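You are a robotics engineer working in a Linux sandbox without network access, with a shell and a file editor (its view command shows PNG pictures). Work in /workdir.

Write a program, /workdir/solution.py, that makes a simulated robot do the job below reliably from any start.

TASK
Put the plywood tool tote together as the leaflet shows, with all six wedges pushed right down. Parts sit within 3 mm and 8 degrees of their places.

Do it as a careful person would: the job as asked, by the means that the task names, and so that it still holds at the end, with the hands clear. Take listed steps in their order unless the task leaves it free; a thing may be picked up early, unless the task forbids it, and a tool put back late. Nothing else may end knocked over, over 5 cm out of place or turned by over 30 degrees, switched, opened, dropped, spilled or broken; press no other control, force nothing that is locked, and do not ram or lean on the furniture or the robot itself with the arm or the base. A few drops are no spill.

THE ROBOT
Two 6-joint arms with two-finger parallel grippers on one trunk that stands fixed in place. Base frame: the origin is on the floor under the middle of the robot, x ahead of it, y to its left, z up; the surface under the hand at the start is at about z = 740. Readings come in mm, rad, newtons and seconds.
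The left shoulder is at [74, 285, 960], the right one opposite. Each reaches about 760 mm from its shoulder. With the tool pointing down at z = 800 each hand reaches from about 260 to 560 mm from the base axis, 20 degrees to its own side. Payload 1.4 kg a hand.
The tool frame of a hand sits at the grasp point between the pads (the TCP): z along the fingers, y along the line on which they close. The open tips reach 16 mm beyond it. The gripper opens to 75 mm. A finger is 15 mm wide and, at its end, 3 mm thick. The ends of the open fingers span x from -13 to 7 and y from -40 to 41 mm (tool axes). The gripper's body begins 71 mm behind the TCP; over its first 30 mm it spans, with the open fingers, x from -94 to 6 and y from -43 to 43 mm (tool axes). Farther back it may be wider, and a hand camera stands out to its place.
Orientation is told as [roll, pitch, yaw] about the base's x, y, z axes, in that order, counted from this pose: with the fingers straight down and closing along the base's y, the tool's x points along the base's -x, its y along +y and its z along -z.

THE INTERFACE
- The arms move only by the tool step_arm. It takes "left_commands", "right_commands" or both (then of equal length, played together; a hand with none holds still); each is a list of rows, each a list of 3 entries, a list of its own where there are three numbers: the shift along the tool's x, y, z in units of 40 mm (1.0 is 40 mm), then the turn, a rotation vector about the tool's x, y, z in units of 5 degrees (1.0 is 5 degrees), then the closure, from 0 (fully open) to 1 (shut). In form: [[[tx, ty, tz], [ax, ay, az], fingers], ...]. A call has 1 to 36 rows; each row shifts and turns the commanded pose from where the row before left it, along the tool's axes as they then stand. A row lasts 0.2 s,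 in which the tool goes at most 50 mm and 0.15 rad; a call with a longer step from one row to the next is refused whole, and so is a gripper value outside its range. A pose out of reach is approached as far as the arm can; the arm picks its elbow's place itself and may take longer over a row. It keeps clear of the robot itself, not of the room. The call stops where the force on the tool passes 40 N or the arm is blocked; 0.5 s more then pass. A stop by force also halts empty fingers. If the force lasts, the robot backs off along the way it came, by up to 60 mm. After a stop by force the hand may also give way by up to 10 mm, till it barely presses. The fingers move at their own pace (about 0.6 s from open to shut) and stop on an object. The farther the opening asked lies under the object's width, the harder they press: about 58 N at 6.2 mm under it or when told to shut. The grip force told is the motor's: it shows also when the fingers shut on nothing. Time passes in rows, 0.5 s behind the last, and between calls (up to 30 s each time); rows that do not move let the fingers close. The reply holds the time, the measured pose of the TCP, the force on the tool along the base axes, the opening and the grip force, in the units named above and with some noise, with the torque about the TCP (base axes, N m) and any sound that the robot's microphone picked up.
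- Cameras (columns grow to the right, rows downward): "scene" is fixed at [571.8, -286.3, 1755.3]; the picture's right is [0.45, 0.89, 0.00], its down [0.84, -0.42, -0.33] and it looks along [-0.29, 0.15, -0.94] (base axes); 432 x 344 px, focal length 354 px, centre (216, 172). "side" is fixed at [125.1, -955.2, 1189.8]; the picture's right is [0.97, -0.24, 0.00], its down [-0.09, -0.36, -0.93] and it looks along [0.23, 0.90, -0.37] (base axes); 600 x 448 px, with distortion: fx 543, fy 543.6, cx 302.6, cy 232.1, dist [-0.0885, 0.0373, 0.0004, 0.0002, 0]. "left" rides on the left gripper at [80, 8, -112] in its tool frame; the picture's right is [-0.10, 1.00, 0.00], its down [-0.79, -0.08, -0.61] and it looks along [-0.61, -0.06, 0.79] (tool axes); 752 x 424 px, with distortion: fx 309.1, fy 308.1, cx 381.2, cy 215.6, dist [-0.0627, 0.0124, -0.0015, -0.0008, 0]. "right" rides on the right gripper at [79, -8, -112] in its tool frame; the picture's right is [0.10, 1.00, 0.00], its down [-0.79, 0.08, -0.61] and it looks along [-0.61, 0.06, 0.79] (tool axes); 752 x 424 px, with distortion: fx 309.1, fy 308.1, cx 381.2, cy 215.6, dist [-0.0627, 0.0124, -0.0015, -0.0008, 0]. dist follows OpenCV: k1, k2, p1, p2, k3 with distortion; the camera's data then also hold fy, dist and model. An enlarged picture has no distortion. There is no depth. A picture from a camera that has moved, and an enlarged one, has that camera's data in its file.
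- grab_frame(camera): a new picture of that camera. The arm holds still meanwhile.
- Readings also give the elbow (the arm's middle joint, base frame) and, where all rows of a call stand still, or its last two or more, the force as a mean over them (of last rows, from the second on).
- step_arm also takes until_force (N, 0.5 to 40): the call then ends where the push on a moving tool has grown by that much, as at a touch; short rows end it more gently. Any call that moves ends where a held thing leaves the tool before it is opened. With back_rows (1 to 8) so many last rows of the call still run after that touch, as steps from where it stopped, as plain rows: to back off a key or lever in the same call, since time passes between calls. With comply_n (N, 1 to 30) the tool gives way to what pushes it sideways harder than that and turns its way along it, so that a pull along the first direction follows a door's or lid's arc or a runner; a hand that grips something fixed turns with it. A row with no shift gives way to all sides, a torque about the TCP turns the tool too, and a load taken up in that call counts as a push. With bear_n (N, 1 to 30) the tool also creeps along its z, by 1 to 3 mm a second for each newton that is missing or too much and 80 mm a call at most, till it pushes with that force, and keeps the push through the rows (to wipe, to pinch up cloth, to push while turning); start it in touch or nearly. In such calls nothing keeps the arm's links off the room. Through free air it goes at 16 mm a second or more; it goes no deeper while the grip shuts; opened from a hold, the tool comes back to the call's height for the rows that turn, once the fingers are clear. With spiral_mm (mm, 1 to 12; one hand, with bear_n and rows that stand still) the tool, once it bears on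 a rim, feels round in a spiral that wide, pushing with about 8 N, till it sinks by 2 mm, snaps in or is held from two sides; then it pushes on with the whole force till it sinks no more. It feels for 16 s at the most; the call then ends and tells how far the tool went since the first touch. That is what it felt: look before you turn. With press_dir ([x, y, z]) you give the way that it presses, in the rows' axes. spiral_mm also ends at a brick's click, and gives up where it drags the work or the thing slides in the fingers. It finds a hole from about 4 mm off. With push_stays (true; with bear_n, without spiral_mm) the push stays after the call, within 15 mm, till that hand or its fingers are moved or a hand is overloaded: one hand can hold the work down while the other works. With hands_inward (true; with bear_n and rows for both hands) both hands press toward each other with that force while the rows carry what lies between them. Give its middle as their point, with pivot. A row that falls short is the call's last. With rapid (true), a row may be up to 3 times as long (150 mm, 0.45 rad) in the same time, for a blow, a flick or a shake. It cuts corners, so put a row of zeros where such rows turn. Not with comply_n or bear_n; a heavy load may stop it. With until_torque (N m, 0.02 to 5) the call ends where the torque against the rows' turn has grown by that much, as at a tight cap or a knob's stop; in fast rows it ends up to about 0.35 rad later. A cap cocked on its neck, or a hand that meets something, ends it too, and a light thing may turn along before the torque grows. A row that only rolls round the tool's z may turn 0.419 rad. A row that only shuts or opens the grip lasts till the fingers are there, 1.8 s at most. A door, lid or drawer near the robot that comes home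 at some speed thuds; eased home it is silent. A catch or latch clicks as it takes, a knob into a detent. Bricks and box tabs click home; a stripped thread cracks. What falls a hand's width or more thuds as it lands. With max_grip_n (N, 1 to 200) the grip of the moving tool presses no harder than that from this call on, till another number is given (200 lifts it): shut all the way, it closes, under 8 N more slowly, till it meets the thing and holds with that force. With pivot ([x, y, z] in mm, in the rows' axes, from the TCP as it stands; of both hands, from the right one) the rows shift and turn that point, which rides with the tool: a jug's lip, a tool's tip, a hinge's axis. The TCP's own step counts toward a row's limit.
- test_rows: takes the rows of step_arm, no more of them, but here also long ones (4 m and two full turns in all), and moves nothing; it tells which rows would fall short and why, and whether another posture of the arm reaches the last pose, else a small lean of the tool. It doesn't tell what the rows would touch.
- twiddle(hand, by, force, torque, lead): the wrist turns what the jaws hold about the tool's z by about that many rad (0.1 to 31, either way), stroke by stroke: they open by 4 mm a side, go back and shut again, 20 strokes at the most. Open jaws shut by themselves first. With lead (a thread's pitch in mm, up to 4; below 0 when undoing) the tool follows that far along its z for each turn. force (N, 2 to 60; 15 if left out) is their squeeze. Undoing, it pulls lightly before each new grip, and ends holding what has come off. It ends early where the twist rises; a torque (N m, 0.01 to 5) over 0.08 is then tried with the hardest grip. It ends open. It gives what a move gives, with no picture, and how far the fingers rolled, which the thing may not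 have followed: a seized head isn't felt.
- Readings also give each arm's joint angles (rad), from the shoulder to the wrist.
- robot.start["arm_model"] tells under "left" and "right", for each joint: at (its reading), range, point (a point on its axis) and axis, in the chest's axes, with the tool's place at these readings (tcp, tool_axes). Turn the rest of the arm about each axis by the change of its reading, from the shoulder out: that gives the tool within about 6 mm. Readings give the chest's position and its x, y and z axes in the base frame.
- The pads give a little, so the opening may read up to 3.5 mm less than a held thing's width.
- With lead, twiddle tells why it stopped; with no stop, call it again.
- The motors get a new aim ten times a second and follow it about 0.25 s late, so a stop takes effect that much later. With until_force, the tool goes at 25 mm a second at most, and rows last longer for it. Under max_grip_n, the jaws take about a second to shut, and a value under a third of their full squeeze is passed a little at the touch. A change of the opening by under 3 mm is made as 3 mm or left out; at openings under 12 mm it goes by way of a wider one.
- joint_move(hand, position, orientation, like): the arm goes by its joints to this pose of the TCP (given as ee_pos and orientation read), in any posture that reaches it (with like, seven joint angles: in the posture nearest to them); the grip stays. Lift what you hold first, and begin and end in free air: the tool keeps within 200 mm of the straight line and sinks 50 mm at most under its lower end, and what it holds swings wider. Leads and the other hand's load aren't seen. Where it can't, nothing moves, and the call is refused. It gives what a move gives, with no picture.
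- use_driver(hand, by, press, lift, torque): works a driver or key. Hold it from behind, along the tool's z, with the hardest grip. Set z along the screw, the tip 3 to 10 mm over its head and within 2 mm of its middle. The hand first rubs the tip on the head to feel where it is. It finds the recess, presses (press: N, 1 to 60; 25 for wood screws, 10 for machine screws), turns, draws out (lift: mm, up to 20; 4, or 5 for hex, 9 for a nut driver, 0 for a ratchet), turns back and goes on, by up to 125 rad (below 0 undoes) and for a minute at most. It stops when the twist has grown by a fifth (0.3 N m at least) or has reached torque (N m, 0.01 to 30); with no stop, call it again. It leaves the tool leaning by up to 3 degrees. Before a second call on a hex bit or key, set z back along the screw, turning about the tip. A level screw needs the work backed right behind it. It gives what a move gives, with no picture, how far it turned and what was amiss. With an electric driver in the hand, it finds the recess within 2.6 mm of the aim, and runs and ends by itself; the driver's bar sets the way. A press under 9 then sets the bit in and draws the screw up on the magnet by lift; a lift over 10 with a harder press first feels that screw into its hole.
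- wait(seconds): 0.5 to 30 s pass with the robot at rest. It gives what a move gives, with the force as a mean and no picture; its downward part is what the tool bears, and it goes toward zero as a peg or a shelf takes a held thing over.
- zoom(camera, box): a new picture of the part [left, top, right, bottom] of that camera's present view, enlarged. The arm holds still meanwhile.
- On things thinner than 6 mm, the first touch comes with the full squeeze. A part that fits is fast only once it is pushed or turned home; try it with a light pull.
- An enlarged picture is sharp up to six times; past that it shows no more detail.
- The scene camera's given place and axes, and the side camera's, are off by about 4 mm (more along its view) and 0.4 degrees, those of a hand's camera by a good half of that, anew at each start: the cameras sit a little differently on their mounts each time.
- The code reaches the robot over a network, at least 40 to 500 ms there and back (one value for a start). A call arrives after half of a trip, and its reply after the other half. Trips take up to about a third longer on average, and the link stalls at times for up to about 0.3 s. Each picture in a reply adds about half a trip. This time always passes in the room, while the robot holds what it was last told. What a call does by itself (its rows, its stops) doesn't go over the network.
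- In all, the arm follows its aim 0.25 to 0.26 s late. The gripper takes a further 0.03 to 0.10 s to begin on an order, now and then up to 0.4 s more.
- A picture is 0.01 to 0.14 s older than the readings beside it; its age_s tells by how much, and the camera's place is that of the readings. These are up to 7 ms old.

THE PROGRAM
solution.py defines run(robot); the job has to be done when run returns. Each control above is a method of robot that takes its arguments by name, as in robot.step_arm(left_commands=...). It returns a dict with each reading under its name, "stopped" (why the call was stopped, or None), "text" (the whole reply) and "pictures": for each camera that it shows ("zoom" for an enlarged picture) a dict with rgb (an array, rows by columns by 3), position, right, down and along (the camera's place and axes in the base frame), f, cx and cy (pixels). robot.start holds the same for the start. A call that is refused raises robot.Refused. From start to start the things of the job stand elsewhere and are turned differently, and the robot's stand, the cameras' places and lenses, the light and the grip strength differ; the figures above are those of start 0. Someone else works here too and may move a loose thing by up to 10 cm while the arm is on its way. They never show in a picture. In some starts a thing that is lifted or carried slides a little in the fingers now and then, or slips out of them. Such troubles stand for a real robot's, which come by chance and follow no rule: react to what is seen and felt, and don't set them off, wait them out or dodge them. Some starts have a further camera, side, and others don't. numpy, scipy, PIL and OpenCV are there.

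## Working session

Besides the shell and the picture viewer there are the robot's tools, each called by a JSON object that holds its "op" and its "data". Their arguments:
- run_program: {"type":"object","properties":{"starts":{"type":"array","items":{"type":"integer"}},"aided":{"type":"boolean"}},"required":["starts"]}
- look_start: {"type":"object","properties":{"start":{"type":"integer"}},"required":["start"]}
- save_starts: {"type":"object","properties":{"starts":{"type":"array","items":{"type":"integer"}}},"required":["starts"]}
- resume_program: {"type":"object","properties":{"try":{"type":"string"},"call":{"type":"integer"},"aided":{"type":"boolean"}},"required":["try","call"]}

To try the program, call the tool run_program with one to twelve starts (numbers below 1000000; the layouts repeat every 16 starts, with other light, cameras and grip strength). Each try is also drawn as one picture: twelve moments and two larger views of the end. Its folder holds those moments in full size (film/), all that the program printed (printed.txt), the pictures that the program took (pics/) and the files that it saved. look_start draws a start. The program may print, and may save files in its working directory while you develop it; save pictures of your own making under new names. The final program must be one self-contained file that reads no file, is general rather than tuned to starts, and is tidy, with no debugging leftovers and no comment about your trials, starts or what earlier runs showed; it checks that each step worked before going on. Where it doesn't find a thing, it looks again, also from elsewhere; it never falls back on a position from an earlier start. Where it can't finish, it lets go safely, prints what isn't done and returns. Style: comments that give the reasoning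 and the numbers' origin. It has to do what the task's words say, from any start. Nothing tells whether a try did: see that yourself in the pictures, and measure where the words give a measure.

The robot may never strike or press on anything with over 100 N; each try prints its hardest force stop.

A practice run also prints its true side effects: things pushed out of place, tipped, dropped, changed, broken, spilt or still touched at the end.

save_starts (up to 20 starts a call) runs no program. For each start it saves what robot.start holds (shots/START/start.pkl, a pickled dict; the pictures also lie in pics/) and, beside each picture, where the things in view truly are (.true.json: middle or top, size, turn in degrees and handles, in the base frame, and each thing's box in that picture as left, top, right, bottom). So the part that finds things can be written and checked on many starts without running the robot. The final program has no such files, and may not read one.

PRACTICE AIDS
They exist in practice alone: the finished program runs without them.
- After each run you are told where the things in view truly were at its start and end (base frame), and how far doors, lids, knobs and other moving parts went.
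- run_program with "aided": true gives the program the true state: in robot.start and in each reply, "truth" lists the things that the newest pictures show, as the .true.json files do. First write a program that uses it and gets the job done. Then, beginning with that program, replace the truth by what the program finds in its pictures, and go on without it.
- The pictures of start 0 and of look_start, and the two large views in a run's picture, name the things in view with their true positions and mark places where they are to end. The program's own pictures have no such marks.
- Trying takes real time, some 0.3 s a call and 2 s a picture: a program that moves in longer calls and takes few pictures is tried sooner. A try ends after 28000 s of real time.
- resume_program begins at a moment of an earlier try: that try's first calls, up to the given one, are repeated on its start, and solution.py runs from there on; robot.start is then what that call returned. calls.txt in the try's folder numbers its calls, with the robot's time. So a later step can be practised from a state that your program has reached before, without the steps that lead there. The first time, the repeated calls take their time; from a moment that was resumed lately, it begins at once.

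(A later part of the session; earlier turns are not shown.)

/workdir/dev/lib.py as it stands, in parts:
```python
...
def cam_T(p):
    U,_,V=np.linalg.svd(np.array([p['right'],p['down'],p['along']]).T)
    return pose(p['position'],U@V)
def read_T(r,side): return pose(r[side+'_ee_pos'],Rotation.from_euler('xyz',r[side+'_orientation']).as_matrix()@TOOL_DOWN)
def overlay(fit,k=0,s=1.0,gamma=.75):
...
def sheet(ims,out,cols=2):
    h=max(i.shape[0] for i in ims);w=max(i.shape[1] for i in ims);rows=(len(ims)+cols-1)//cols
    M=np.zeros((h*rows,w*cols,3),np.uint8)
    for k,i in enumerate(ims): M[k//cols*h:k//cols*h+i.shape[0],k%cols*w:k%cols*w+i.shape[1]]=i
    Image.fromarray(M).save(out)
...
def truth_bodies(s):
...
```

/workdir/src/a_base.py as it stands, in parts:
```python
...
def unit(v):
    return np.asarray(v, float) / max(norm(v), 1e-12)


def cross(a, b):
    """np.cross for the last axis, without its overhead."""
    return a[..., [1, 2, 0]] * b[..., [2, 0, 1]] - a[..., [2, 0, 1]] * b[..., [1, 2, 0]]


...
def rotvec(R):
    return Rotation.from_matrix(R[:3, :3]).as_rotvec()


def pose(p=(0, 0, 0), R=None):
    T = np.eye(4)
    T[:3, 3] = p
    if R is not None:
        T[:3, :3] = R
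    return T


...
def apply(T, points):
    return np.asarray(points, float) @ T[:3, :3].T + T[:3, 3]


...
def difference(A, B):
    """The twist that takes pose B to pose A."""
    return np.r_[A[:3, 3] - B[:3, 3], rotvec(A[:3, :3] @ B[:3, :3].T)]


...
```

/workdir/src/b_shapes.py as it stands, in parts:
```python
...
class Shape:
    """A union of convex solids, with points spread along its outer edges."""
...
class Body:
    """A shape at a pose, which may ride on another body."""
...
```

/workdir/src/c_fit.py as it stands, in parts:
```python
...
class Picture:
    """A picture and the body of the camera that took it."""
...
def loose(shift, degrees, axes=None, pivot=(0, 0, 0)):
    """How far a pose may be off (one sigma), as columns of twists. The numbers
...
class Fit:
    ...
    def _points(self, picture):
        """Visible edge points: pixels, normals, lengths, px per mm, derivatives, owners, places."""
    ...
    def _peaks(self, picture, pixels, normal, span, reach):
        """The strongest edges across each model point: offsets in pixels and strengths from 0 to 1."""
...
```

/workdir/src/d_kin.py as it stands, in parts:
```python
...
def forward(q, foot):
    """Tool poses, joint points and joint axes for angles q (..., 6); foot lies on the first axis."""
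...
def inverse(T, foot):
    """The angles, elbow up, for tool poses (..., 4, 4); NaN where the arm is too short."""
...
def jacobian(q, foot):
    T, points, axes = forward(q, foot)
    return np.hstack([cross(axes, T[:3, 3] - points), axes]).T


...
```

View /workdir/tmp/m1.png

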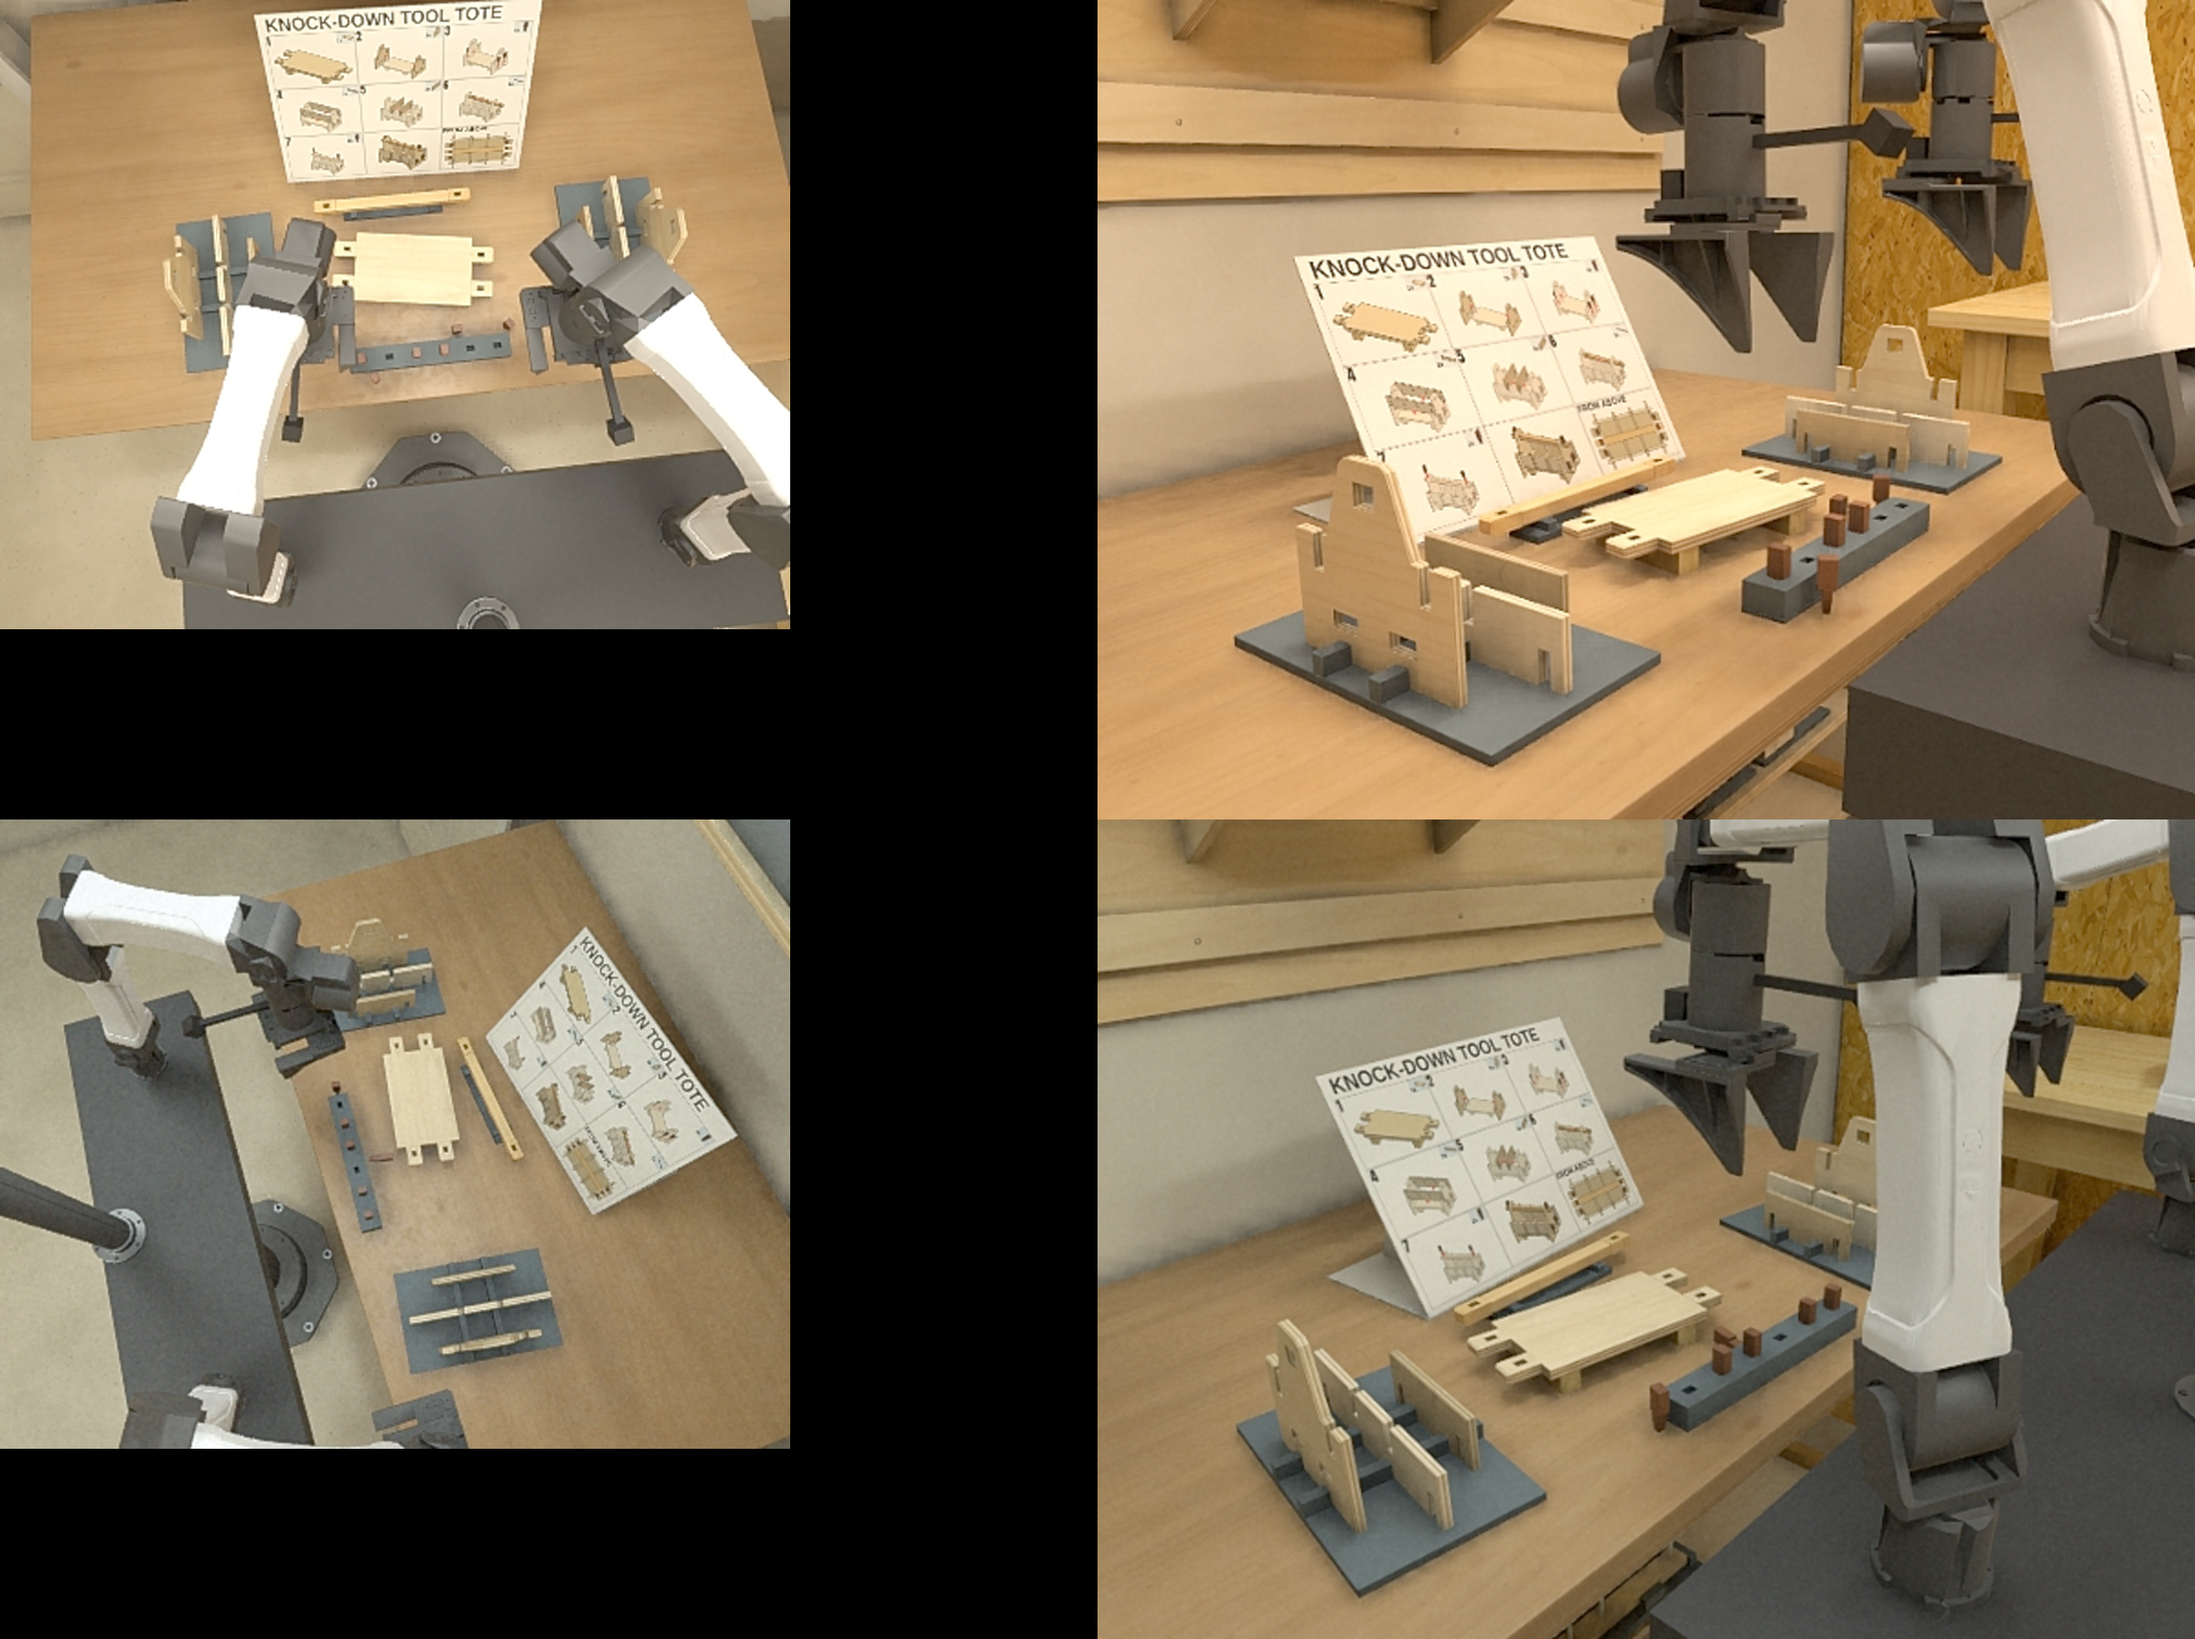

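```bash
cd /workdir/dev; python3 - <<'E'
from lib import *
k=2400/2213/2
def ray(p,u,v):
    K=np.array([[p['f'],0,p['cx']],[0,p.get('fy') or p['f'],p['cy']],[0,0,1]]);d=np.array(p['dist'],float) if p.get('dist') is not None else None
    x=cv2.undistortPoints(np.array([[[u*k,v*k]]],float),K,d)[0,0];T=cam_T(p);return T[:3,3],unit(T[:3,:3]@np.r_[x,1])
def tri(*rs):
    A=sum(np.eye(3)-np.outer(d,d) for o,d in rs);b=sum((np.eye(3)-np.outer(d,d))@o for o,d in rs);return np.linalg.solve(A,b)
P=pickle.load(open('/workdir/shots/14/start.pkl','rb'))['pictures']
C=[tri(ray(P['scene'],a[0],a[1]-826),ray(P['side'],b[0]-1106.5,b[1]-826)) for a,b in (((590,934),(1327,1084)),((743,1145),(1574,1025)),((597,1224),(1660,1222)),((490,1042),(1439,1327)))]
print(np.array(C),[norm(C[i]-C[i-1]) for i in range(4)])
at=lambda r,z:r[0]+r[1]*(z-r[0][2])/r[1][2]
P2=pickle.load(open('/workdir/shots/2/start.pkl','rb'))['pictures']
for z in (870,885,900): print(z,at(ray(P['scene'],65,1033-826),z),at(ray(P['scene'],190,997-826),z),at(ray(P['scene'],120,1243-826),z),at(ray(P2['side'],1863-1106.5,697),z),at(ray(P2['scene'],778,447),z),at(ray(P2['scene'],492,625),z))
print(at(ray(P['side'],1338-1106.5,1291-826),740))
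E
```

```text
[[ 856.56  213.11 1010.4 ]
 [ 899.59 -204.77 1012.  ]
 [ 752.05 -220.15  740.33]
 [ 709.49  200.25  752.19]] [np.float64(297.4316827595162), np.float64(420.09280291607683), np.float64(309.53209765601514), np.float64(422.716807406488)]
870 [-69.42 425.37 870.  ] [166.79 425.68 870.  ] [-40.84   1.32 870.  ] [150.02 461.27 870.  ] [ 169.58 -451.32  870.  ] [-28.52   1.36 870.  ]
885 [-62.89 413.57 885.  ] [169.49 413.88 885.  ] [-34.77  -3.58 885.  ] [137.43 487.22 885.  ] [ 170.85 -442.57  885.  ] [-24.13   2.98 885.  ]
900 [-56.35 401.78 900.  ] [172.18 402.08 900.  ] [-28.7   -8.49 900.  ] [124.83 513.17 900.  ] [ 172.13 -433.82  900.  ] [-19.73   4.59 900.  ]
[897.17 218.02 740.  ]
```

```bash
cd /workdir/dev; cat > t5.py <<'E'
from lib import *
ims=[]
for s in (0,3,6,9,12,13):
    st=pickle.load(open(f'/workdir/shots/{s}/start.pkl','rb'));B=truth_bodies(s)
    for c in ('scene','side'):
        cam=Body('cam',None,cam_T(st['pictures'][c]));pic=Picture(st['pictures'][c],cam)
        f=Fit([pic],B,B,{cam:loose(4,.4)})
        beam=Body('beam',Shape([box(-80,165,-440,440,790,850)],15))
        f=Fit([pic],[beam],[beam],{beam:loose((.01,.01,.01),0)})
        ims.append(overlay(f,0,1.0 if c=='side' else 1.3,.5))
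sheet(ims,'/workdir/tmp/m1.png',4)
E
python3 t5.py
```

```text
(no output)
```

View /workdir/tmp/m1.png

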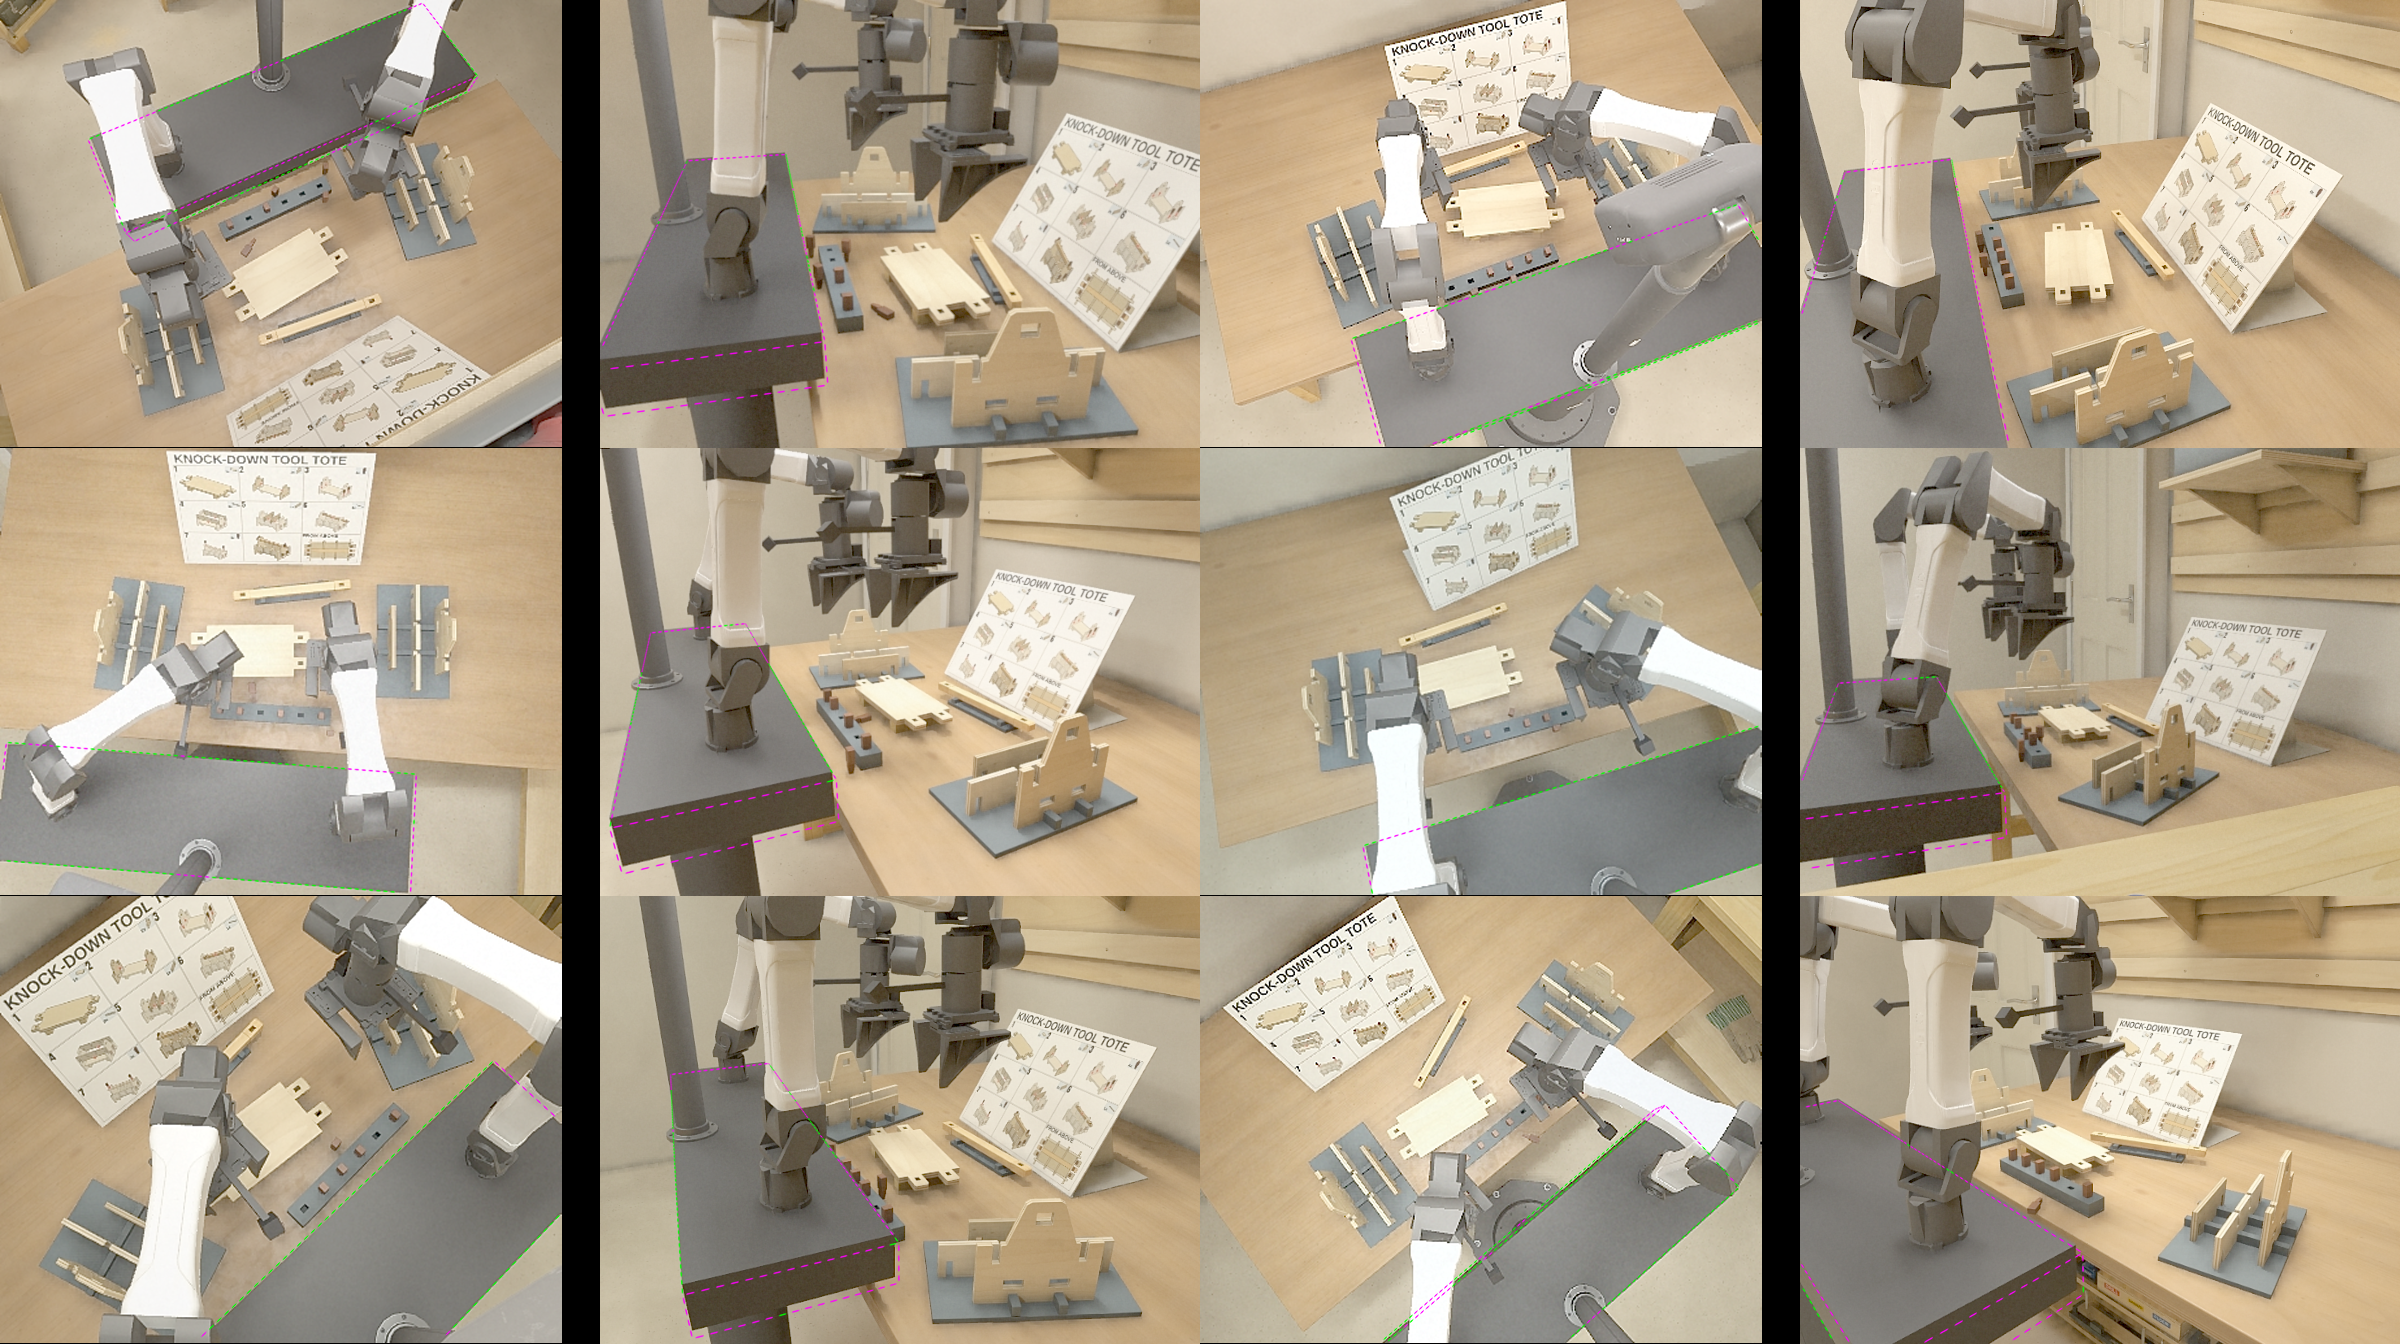

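```bash
cd /workdir
cd dev; cat > t6.py <<'E'
from lib import *
def finger(sign,P):
    sec=[(16,P[0],-7.4,0,P[1]),(-11,P[2],-31.5,P[3],P[4]),(-52,P[5],-70,P[6],P[7]),(-63,P[5],-70,P[6]+.5,P[7])]
    ring=lambda z,x1,x0,y0,y1:box(x0,x1,sign*y0,sign*y1,z,z)
    return Shape([np.vstack([ring(*a),ring(*b)]) for a,b in zip(sec,sec[1:])],3)
P=np.array([4.1,2.2,5.3,1.2,7.7,7.1,3.1,24.])
ims=[]
for s,side in ((4,'left'),(7,'right')):
    st=pickle.load(open(f'/workdir/shots/{s}/start.pkl','rb'));p=st['pictures'][side]
    mount=inv(read_T(st,side))@cam_T(p);print(mount,st[side+'_finger_gap'])
    cam=Body('c',None,mount);F=[Body('f',finger(g,P),pose((0,g*37.5,0))) for g in (-1,1)]
    f=Fit([Picture(p,cam)],F,F,{cam:loose(2,.2)});print(difference(cam.T,mount)[:3],(f.support>.25).mean())
    ims.append(overlay(f,0,3,.5)[500:1272,500:1800])
sheet(ims,'/workdir/tmp/m1.png',1)
E
python3 t6.py
```

```text
[[  -0.1    -0.79   -0.61   80.55]
 [   1.     -0.08   -0.06    8.54]
 [  -0.     -0.61    0.79 -111.24]
 [   0.      0.      0.      1.  ]] 75.0
[-1.18 -2.48 -0.92] 0.625
[[   0.1    -0.79   -0.61   80.18]
 [   1.      0.07    0.06   -7.7 ]
 [  -0.     -0.61    0.79 -112.21]
 [   0.      0.      0.      1.  ]] 75.1
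[ 1.1  -0.74 -2.46] 0.55625
```

View /workdir/tmp/m1.png

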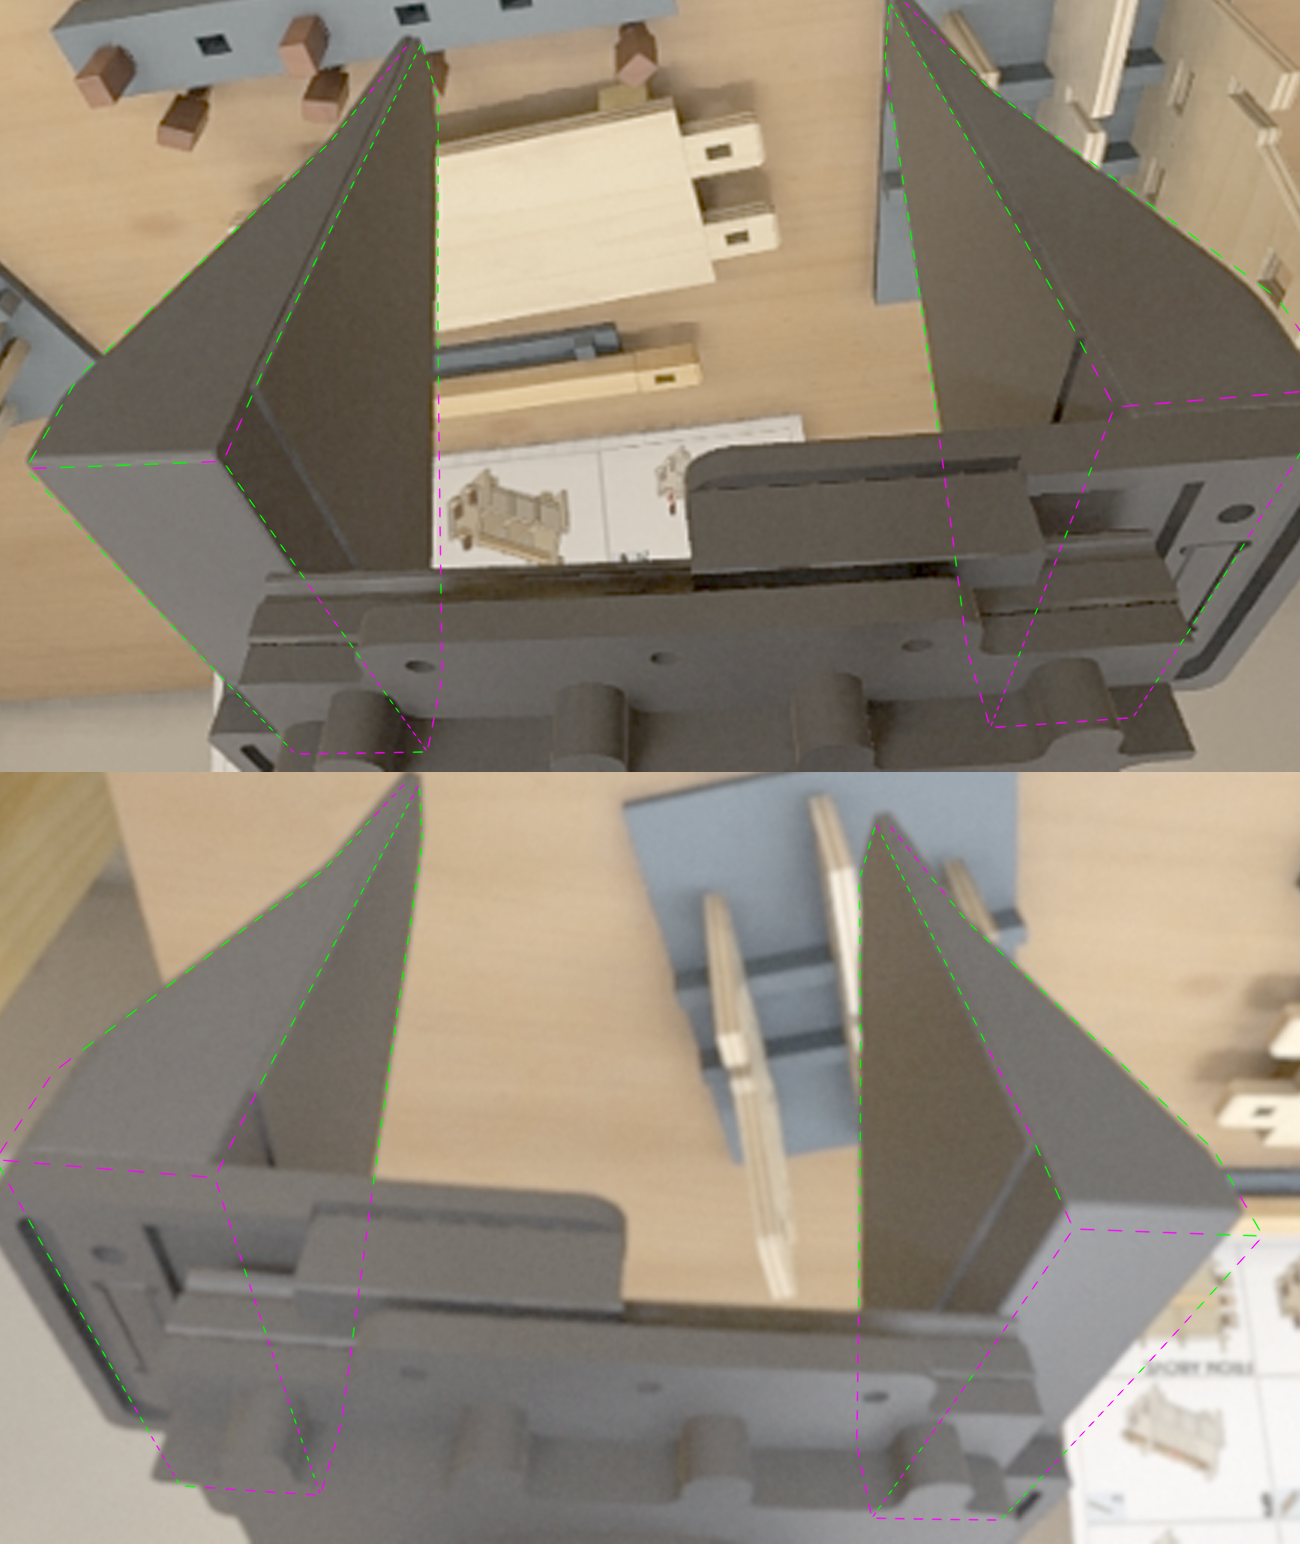

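```bash
cd /workdir/dev; cat > t6.py <<'E'
from lib import *
def finger(sign,P):
    sec=[(16,P[0],P[8],P[10],P[1]),(P[11],P[2],P[9],P[3],P[4]),(-50,P[5],P[12],P[6],P[7])]
    ring=lambda z,x1,x0,y0,y1:box(x0,x1,sign*y0,sign*y1,z,z)
    S=Shape([np.vstack([ring(*a),ring(*b)]) for a,b in zip(sec,sec[1:])],3)
    e=S.edge;S.edge=e[(np.abs(e[:,5])>.3)&((e[:,0]>0)|(e[:,2]>-30))]
    return S
P=np.array([4.1,2.5,5.3,1.2,7.7,7.0,3.0,23.2,-7.4,-31.5,0,-11,-68])
pics=[]
for s in range(16):
  st=pickle.load(open(f'/workdir/shots/{s}/start.pkl','rb'))
  for side in ('left','right'):
    p=st['pictures'][side];mount=inv(read_T(st,side))@cam_T(p);pics.append((Picture(p,Body('c',None,mount)),mount,side))
def bodies(P): return [Body('f',finger(g,P),pose((0,g*37.5,0))) for g in (-1,1)]
for it in range(4):
    F=bodies(P);ds=[];sup=[]
    for pic,mount,side in pics:
        pic.camera.T=mount;f=Fit([pic],F,F,{pic.camera:loose(2.3,.23)});ds.append(difference(pic.camera.T,mount));sup.append((f.support>.25).mean())
    ds=np.array(ds);print(P.round(1).tolist(),'mean',ds[::2].mean(0)[:3],ds[1::2].mean(0)[:3],'sd',ds.std(0)[:3],ds.std(0)[3:]/DEG,np.mean(sup),np.min(sup))
    m=ds.mean(0)[:3]*(1,0,1)
    def score(P):
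        F=bodies(P);f.shown=f.hiding=F;f.free=[];f.basis=[];f.spans=[];f.size=0;t=0
        for pic,_,_ in pics:
            px,n,sp,sc,J,o,pt=f._points(pic);pl,stg=f._peaks(pic,px,n,sp,np.full(len(px),6.));t+=(stg*np.exp(-.5*(pl/.9)**2)).max(1).mean()
        return t/32
    best=score(P)
    for step in (.4,.2):
        for k in range(len(P)):
            for sg in (1,-1):
                while True:
                    Q=P.copy();Q[k]+=sg*step*(3 if k in(11,12,9) else 1);v=score(Q)
                    if v>best+1e-3: P,best=Q,v
                    else: break
    print(best)
print(np.sqrt(np.diag(f.spread)))
E
time python3 t6.py
```

```text
[4.1, 2.5, 5.3, 1.2, 7.7, 7.0, 3.0, 23.2, -7.4, -31.5, 0.0, -11.0, -68.0] mean [ 0.25 -0.4   0.85] [-0.73 -0.08  2.58] sd [2.09 1.65 2.01] [0.11 0.04 0.07] 0.8974905303030303 0.8333333333333334
0.7855666533185195
[5.1, 3.1, 5.5, 1.0, 7.7, 6.6, 3.0, 23.2, -7.4, -30.9, 0.0, -11.0, -63.8] mean [ 0.11 -0.5   0.37] [-0.87 -0.04  2.1 ] sd [2.1  1.61 2.03] [0.12 0.06 0.07] 0.9608173076923078 0.8846153846153846
0.8061645111836231
[5.1, 3.1, 5.5, 1.0, 7.9, 6.4, 3.0, 23.2, -7.0, -30.9, 0.0, -11.0, -62.6] mean [ 0.06 -0.5   0.16] [-0.91 -0.05  1.89] sd [2.11 1.59 2.02] [0.12 0.06 0.08] 0.9641826923076924 0.9
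0.8101232999162844
[5.1, 3.1, 5.5, 1.0, 7.9, 6.4, 3.0, 23.2, -6.6, -30.9, 0.0, -11.0, -62.6] mean [ 0.08 -0.5   0.08] [-0.89 -0.06  1.8 ] sd [2.11 1.59 2.02] [0.12 0.06 0.08] 0.9641826923076924 0.9
0.8104771167516931
[0.14 0.2  0.23 0.62 0.81 0.77]
real	0m12.379s
user	0m12.230s
sys	0m0.151s
```

```bash
cd /workdir/dev; cat >> t6.py <<'E'
G=np.array([m[:3,3] for p,m,s in pics]);Fi=np.array([p.camera.T[:3,3] for p,m,s in pics])
for k in (0,1): print(G[k::2].mean(0),G[k::2].std(0),Fi[k::2].mean(0),Fi[k::2].std(0))
print(Fi[1::2].T)
D=pickle.load(open(f'/workdir/runs/006_start0/log.pkl','rb'))
M=np.array([np.r_[(inv(read_T(e['r'],e['side']))@cam_T(e['p']))[:3,3],rotvec(inv(read_T(e['r'],e['side']))@cam_T(e['p']))/DEG] for e in D['log'] if e['side']=='right']);print(M.mean(0),M.std(0))
print({k:v for k,v in D['log'][0]['p'].items() if k!='rgb'})
E
python3 t6.py | tail -8
```

```text
[0.14 0.2  0.23 0.62 0.81 0.77]
[  79.71    7.8  -111.37] [0.62 0.98 0.15] [  79.79    7.3  -111.29] [2.02 1.56 1.76]
[  79.5    -7.77 -112.28] [0.57 0.41 0.16] [  78.6    -7.83 -110.48] [1.98 1.36 1.86]
[[  79.84   80.11   80.06   79.22   78.07   79.76   79.42   81.31   77.48   74.99   78.13   78.1    81.85   77.09   74.25   77.97]
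 [  -7.36   -8.01   -4.35   -8.16   -8.09   -8.36   -8.45   -8.11   -8.46   -7.86   -8.44   -7.79  -10.88   -7.77   -7.81   -5.35]
 [-110.69 -110.47 -108.51 -112.25 -107.65 -112.19 -109.04 -115.29 -109.61 -107.85 -111.01 -111.32 -110.92 -111.5  -108.91 -110.46]]
[  79.38   -7.25 -112.26  -30.61  -27.71   81.21] [0.37 0.58 0.22 0.06 0.06 0.04]
{'position': array([ 210.9, -194.4, 1087. ]), 'right': array([0.86, 0.23, 0.46]), 'down': array([ 0.06, -0.93,  0.37]), 'along': array([ 0.51, -0.29, -0.81]), 'f': 309.1, 'cx': 381.2, 'cy': 215.6, 'fy': 308.1, 'dist': array([-0.06,  0.01, -0.  , -0.  ,  0.  ]), 'model': 'radial', 'age_s': 0.037}
```

```bash
cd /workdir/dev; cat > t3.py <<'E'
from lib import *
out=pickle.load(open('/workdir/tmp/handfit.pkl','rb'))
K=np.array([80,80,80,10,10,10.])
def hold(q):
    T,P,A=forward(q,np.zeros(3))
    at=np.array([(P[1]+P[2])/2,(P[2]+P[3])/2,P[4],apply(T,[-44,0,-105])]);kg=np.array([1.2,1.0,.5,.9]);last=[1,2,3,5]
    return np.array([sum(cross(c-P[j],9.81e-3*m*Z)@A[j] for c,m,l in zip(at,kg,last) if l>=j) for j in range(6)])
W=np.r_[1,1,1,200,200,200];allz={};rs={}
for s in out:
  st=out[s]['start']
  for side in('right','left'):
    foot=np.array(st['chest position'])+np.array(st['arm_model'][side]['point'][0])*(1,1,0)
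    R=[r for r in out[s]['res'] if r['side']==side]
    cols={n:[] for n in('off','mount','base','give','play','sin','cos')};y=[]
    for r in R:
        q=inverse(r['read'],foot);T=r['read'];qt=inverse(r['true'],foot);J=jacobian((q+qt)/2,foot)
        y.append(difference(r['true'],r['read'])*W);Jw=J*W[:,None]*DEG
        e=inverse(r['cmd'],foot)-q;tau=K*e+hold(q)
        cols['off'].append(Jw);Rm=T[:3,:3]
        cols['mount'].append(loose(1,1,Rm,Rm@[80,0,-112])*W[:,None])
        cols['base'].append(loose(1,1,None,foot-T[:3,3])*W[:,None])
        cols['give'].append(-Jw*tau);cols['play'].append(-Jw*np.tanh(tau/(K*.25*DEG)))
        cols['sin'].append(Jw*np.sin(q));cols['cos'].append(Jw*np.cos(q))
    y=np.concatenate(y)
    pri=dict(off=np.r_[.6,.6,.8,1.2,2,2.5],mount=np.r_[2,2,2,.25,.25,.25],base=np.r_[5,5,3,.4,.8,.4],give=np.r_[.2,.2,.2,1,1,1],play=np.r_[.2,.05,.05,.2,.2,.2],sin=.5,cos=.5)
    for names in (['off','mount','base','give'],['off','mount','base','give','play'],['off','mount','base','give','play','sin','cos']):
        A=np.hstack([np.vstack(cols[n])*pri[n] for n in names])
        z=np.linalg.solve(A.T@A/.25+np.eye(A.shape[1]),A.T@y/.25);res=(y-A@z).reshape(-1,6)/W
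        rs.setdefault(names[-1],[]).append(np.r_[res[:,:3].std(0),res[:,3:].std(0)/DEG])
        if names[-1]=='play':
            for i,n in enumerate(names): allz.setdefault(n,[]).append(z[6*i:6*i+6]*pri[n])
for n,v in rs.items(): print(n,np.mean(v,0))
for n,v in allz.items(): print(n,np.mean(v,0),np.std(v,0))
print(np.array(allz['base']))
E
python3 t3.py
```

```text
give [0.45 0.47 0.49 0.09 0.1  0.09]
play [0.43 0.45 0.48 0.09 0.1  0.08]
cos [0.41 0.43 0.46 0.09 0.1  0.07]
off [-0.22  0.34  0.09  0.24  0.87 -0.38] [0.2  0.29 0.41 0.99 1.32 2.5 ]
mount [-0.27 -0.26 -0.3   0.12 -0.04  0.  ] [1.28 1.02 2.76 0.13 0.1  0.04]
base [ 1.34 -0.44  0.25 -0.06 -0.88 -0.09] [5.15 2.64 1.45 0.16 0.32 0.1 ]
give [0.15 0.04 0.03 0.39 0.59 0.34] [0.11 0.   0.02 0.08 0.25 0.17]
play [0.14 0.   0.   0.06 0.04 0.04] [0.08 0.   0.   0.01 0.04 0.04]
[[ 8.24  3.33  0.48  0.02 -0.74 -0.13]
 [ 6.14 -0.25  0.6  -0.39 -1.31 -0.08]
 [-6.15  2.6   1.    0.11 -0.42  0.1 ]
 [ 3.96 -3.96 -1.43  0.03 -1.28 -0.21]
 [-3.1  -2.27  2.53 -0.09 -0.87 -0.18]
 [-1.08 -2.09 -1.69 -0.02 -0.68 -0.07]]
```

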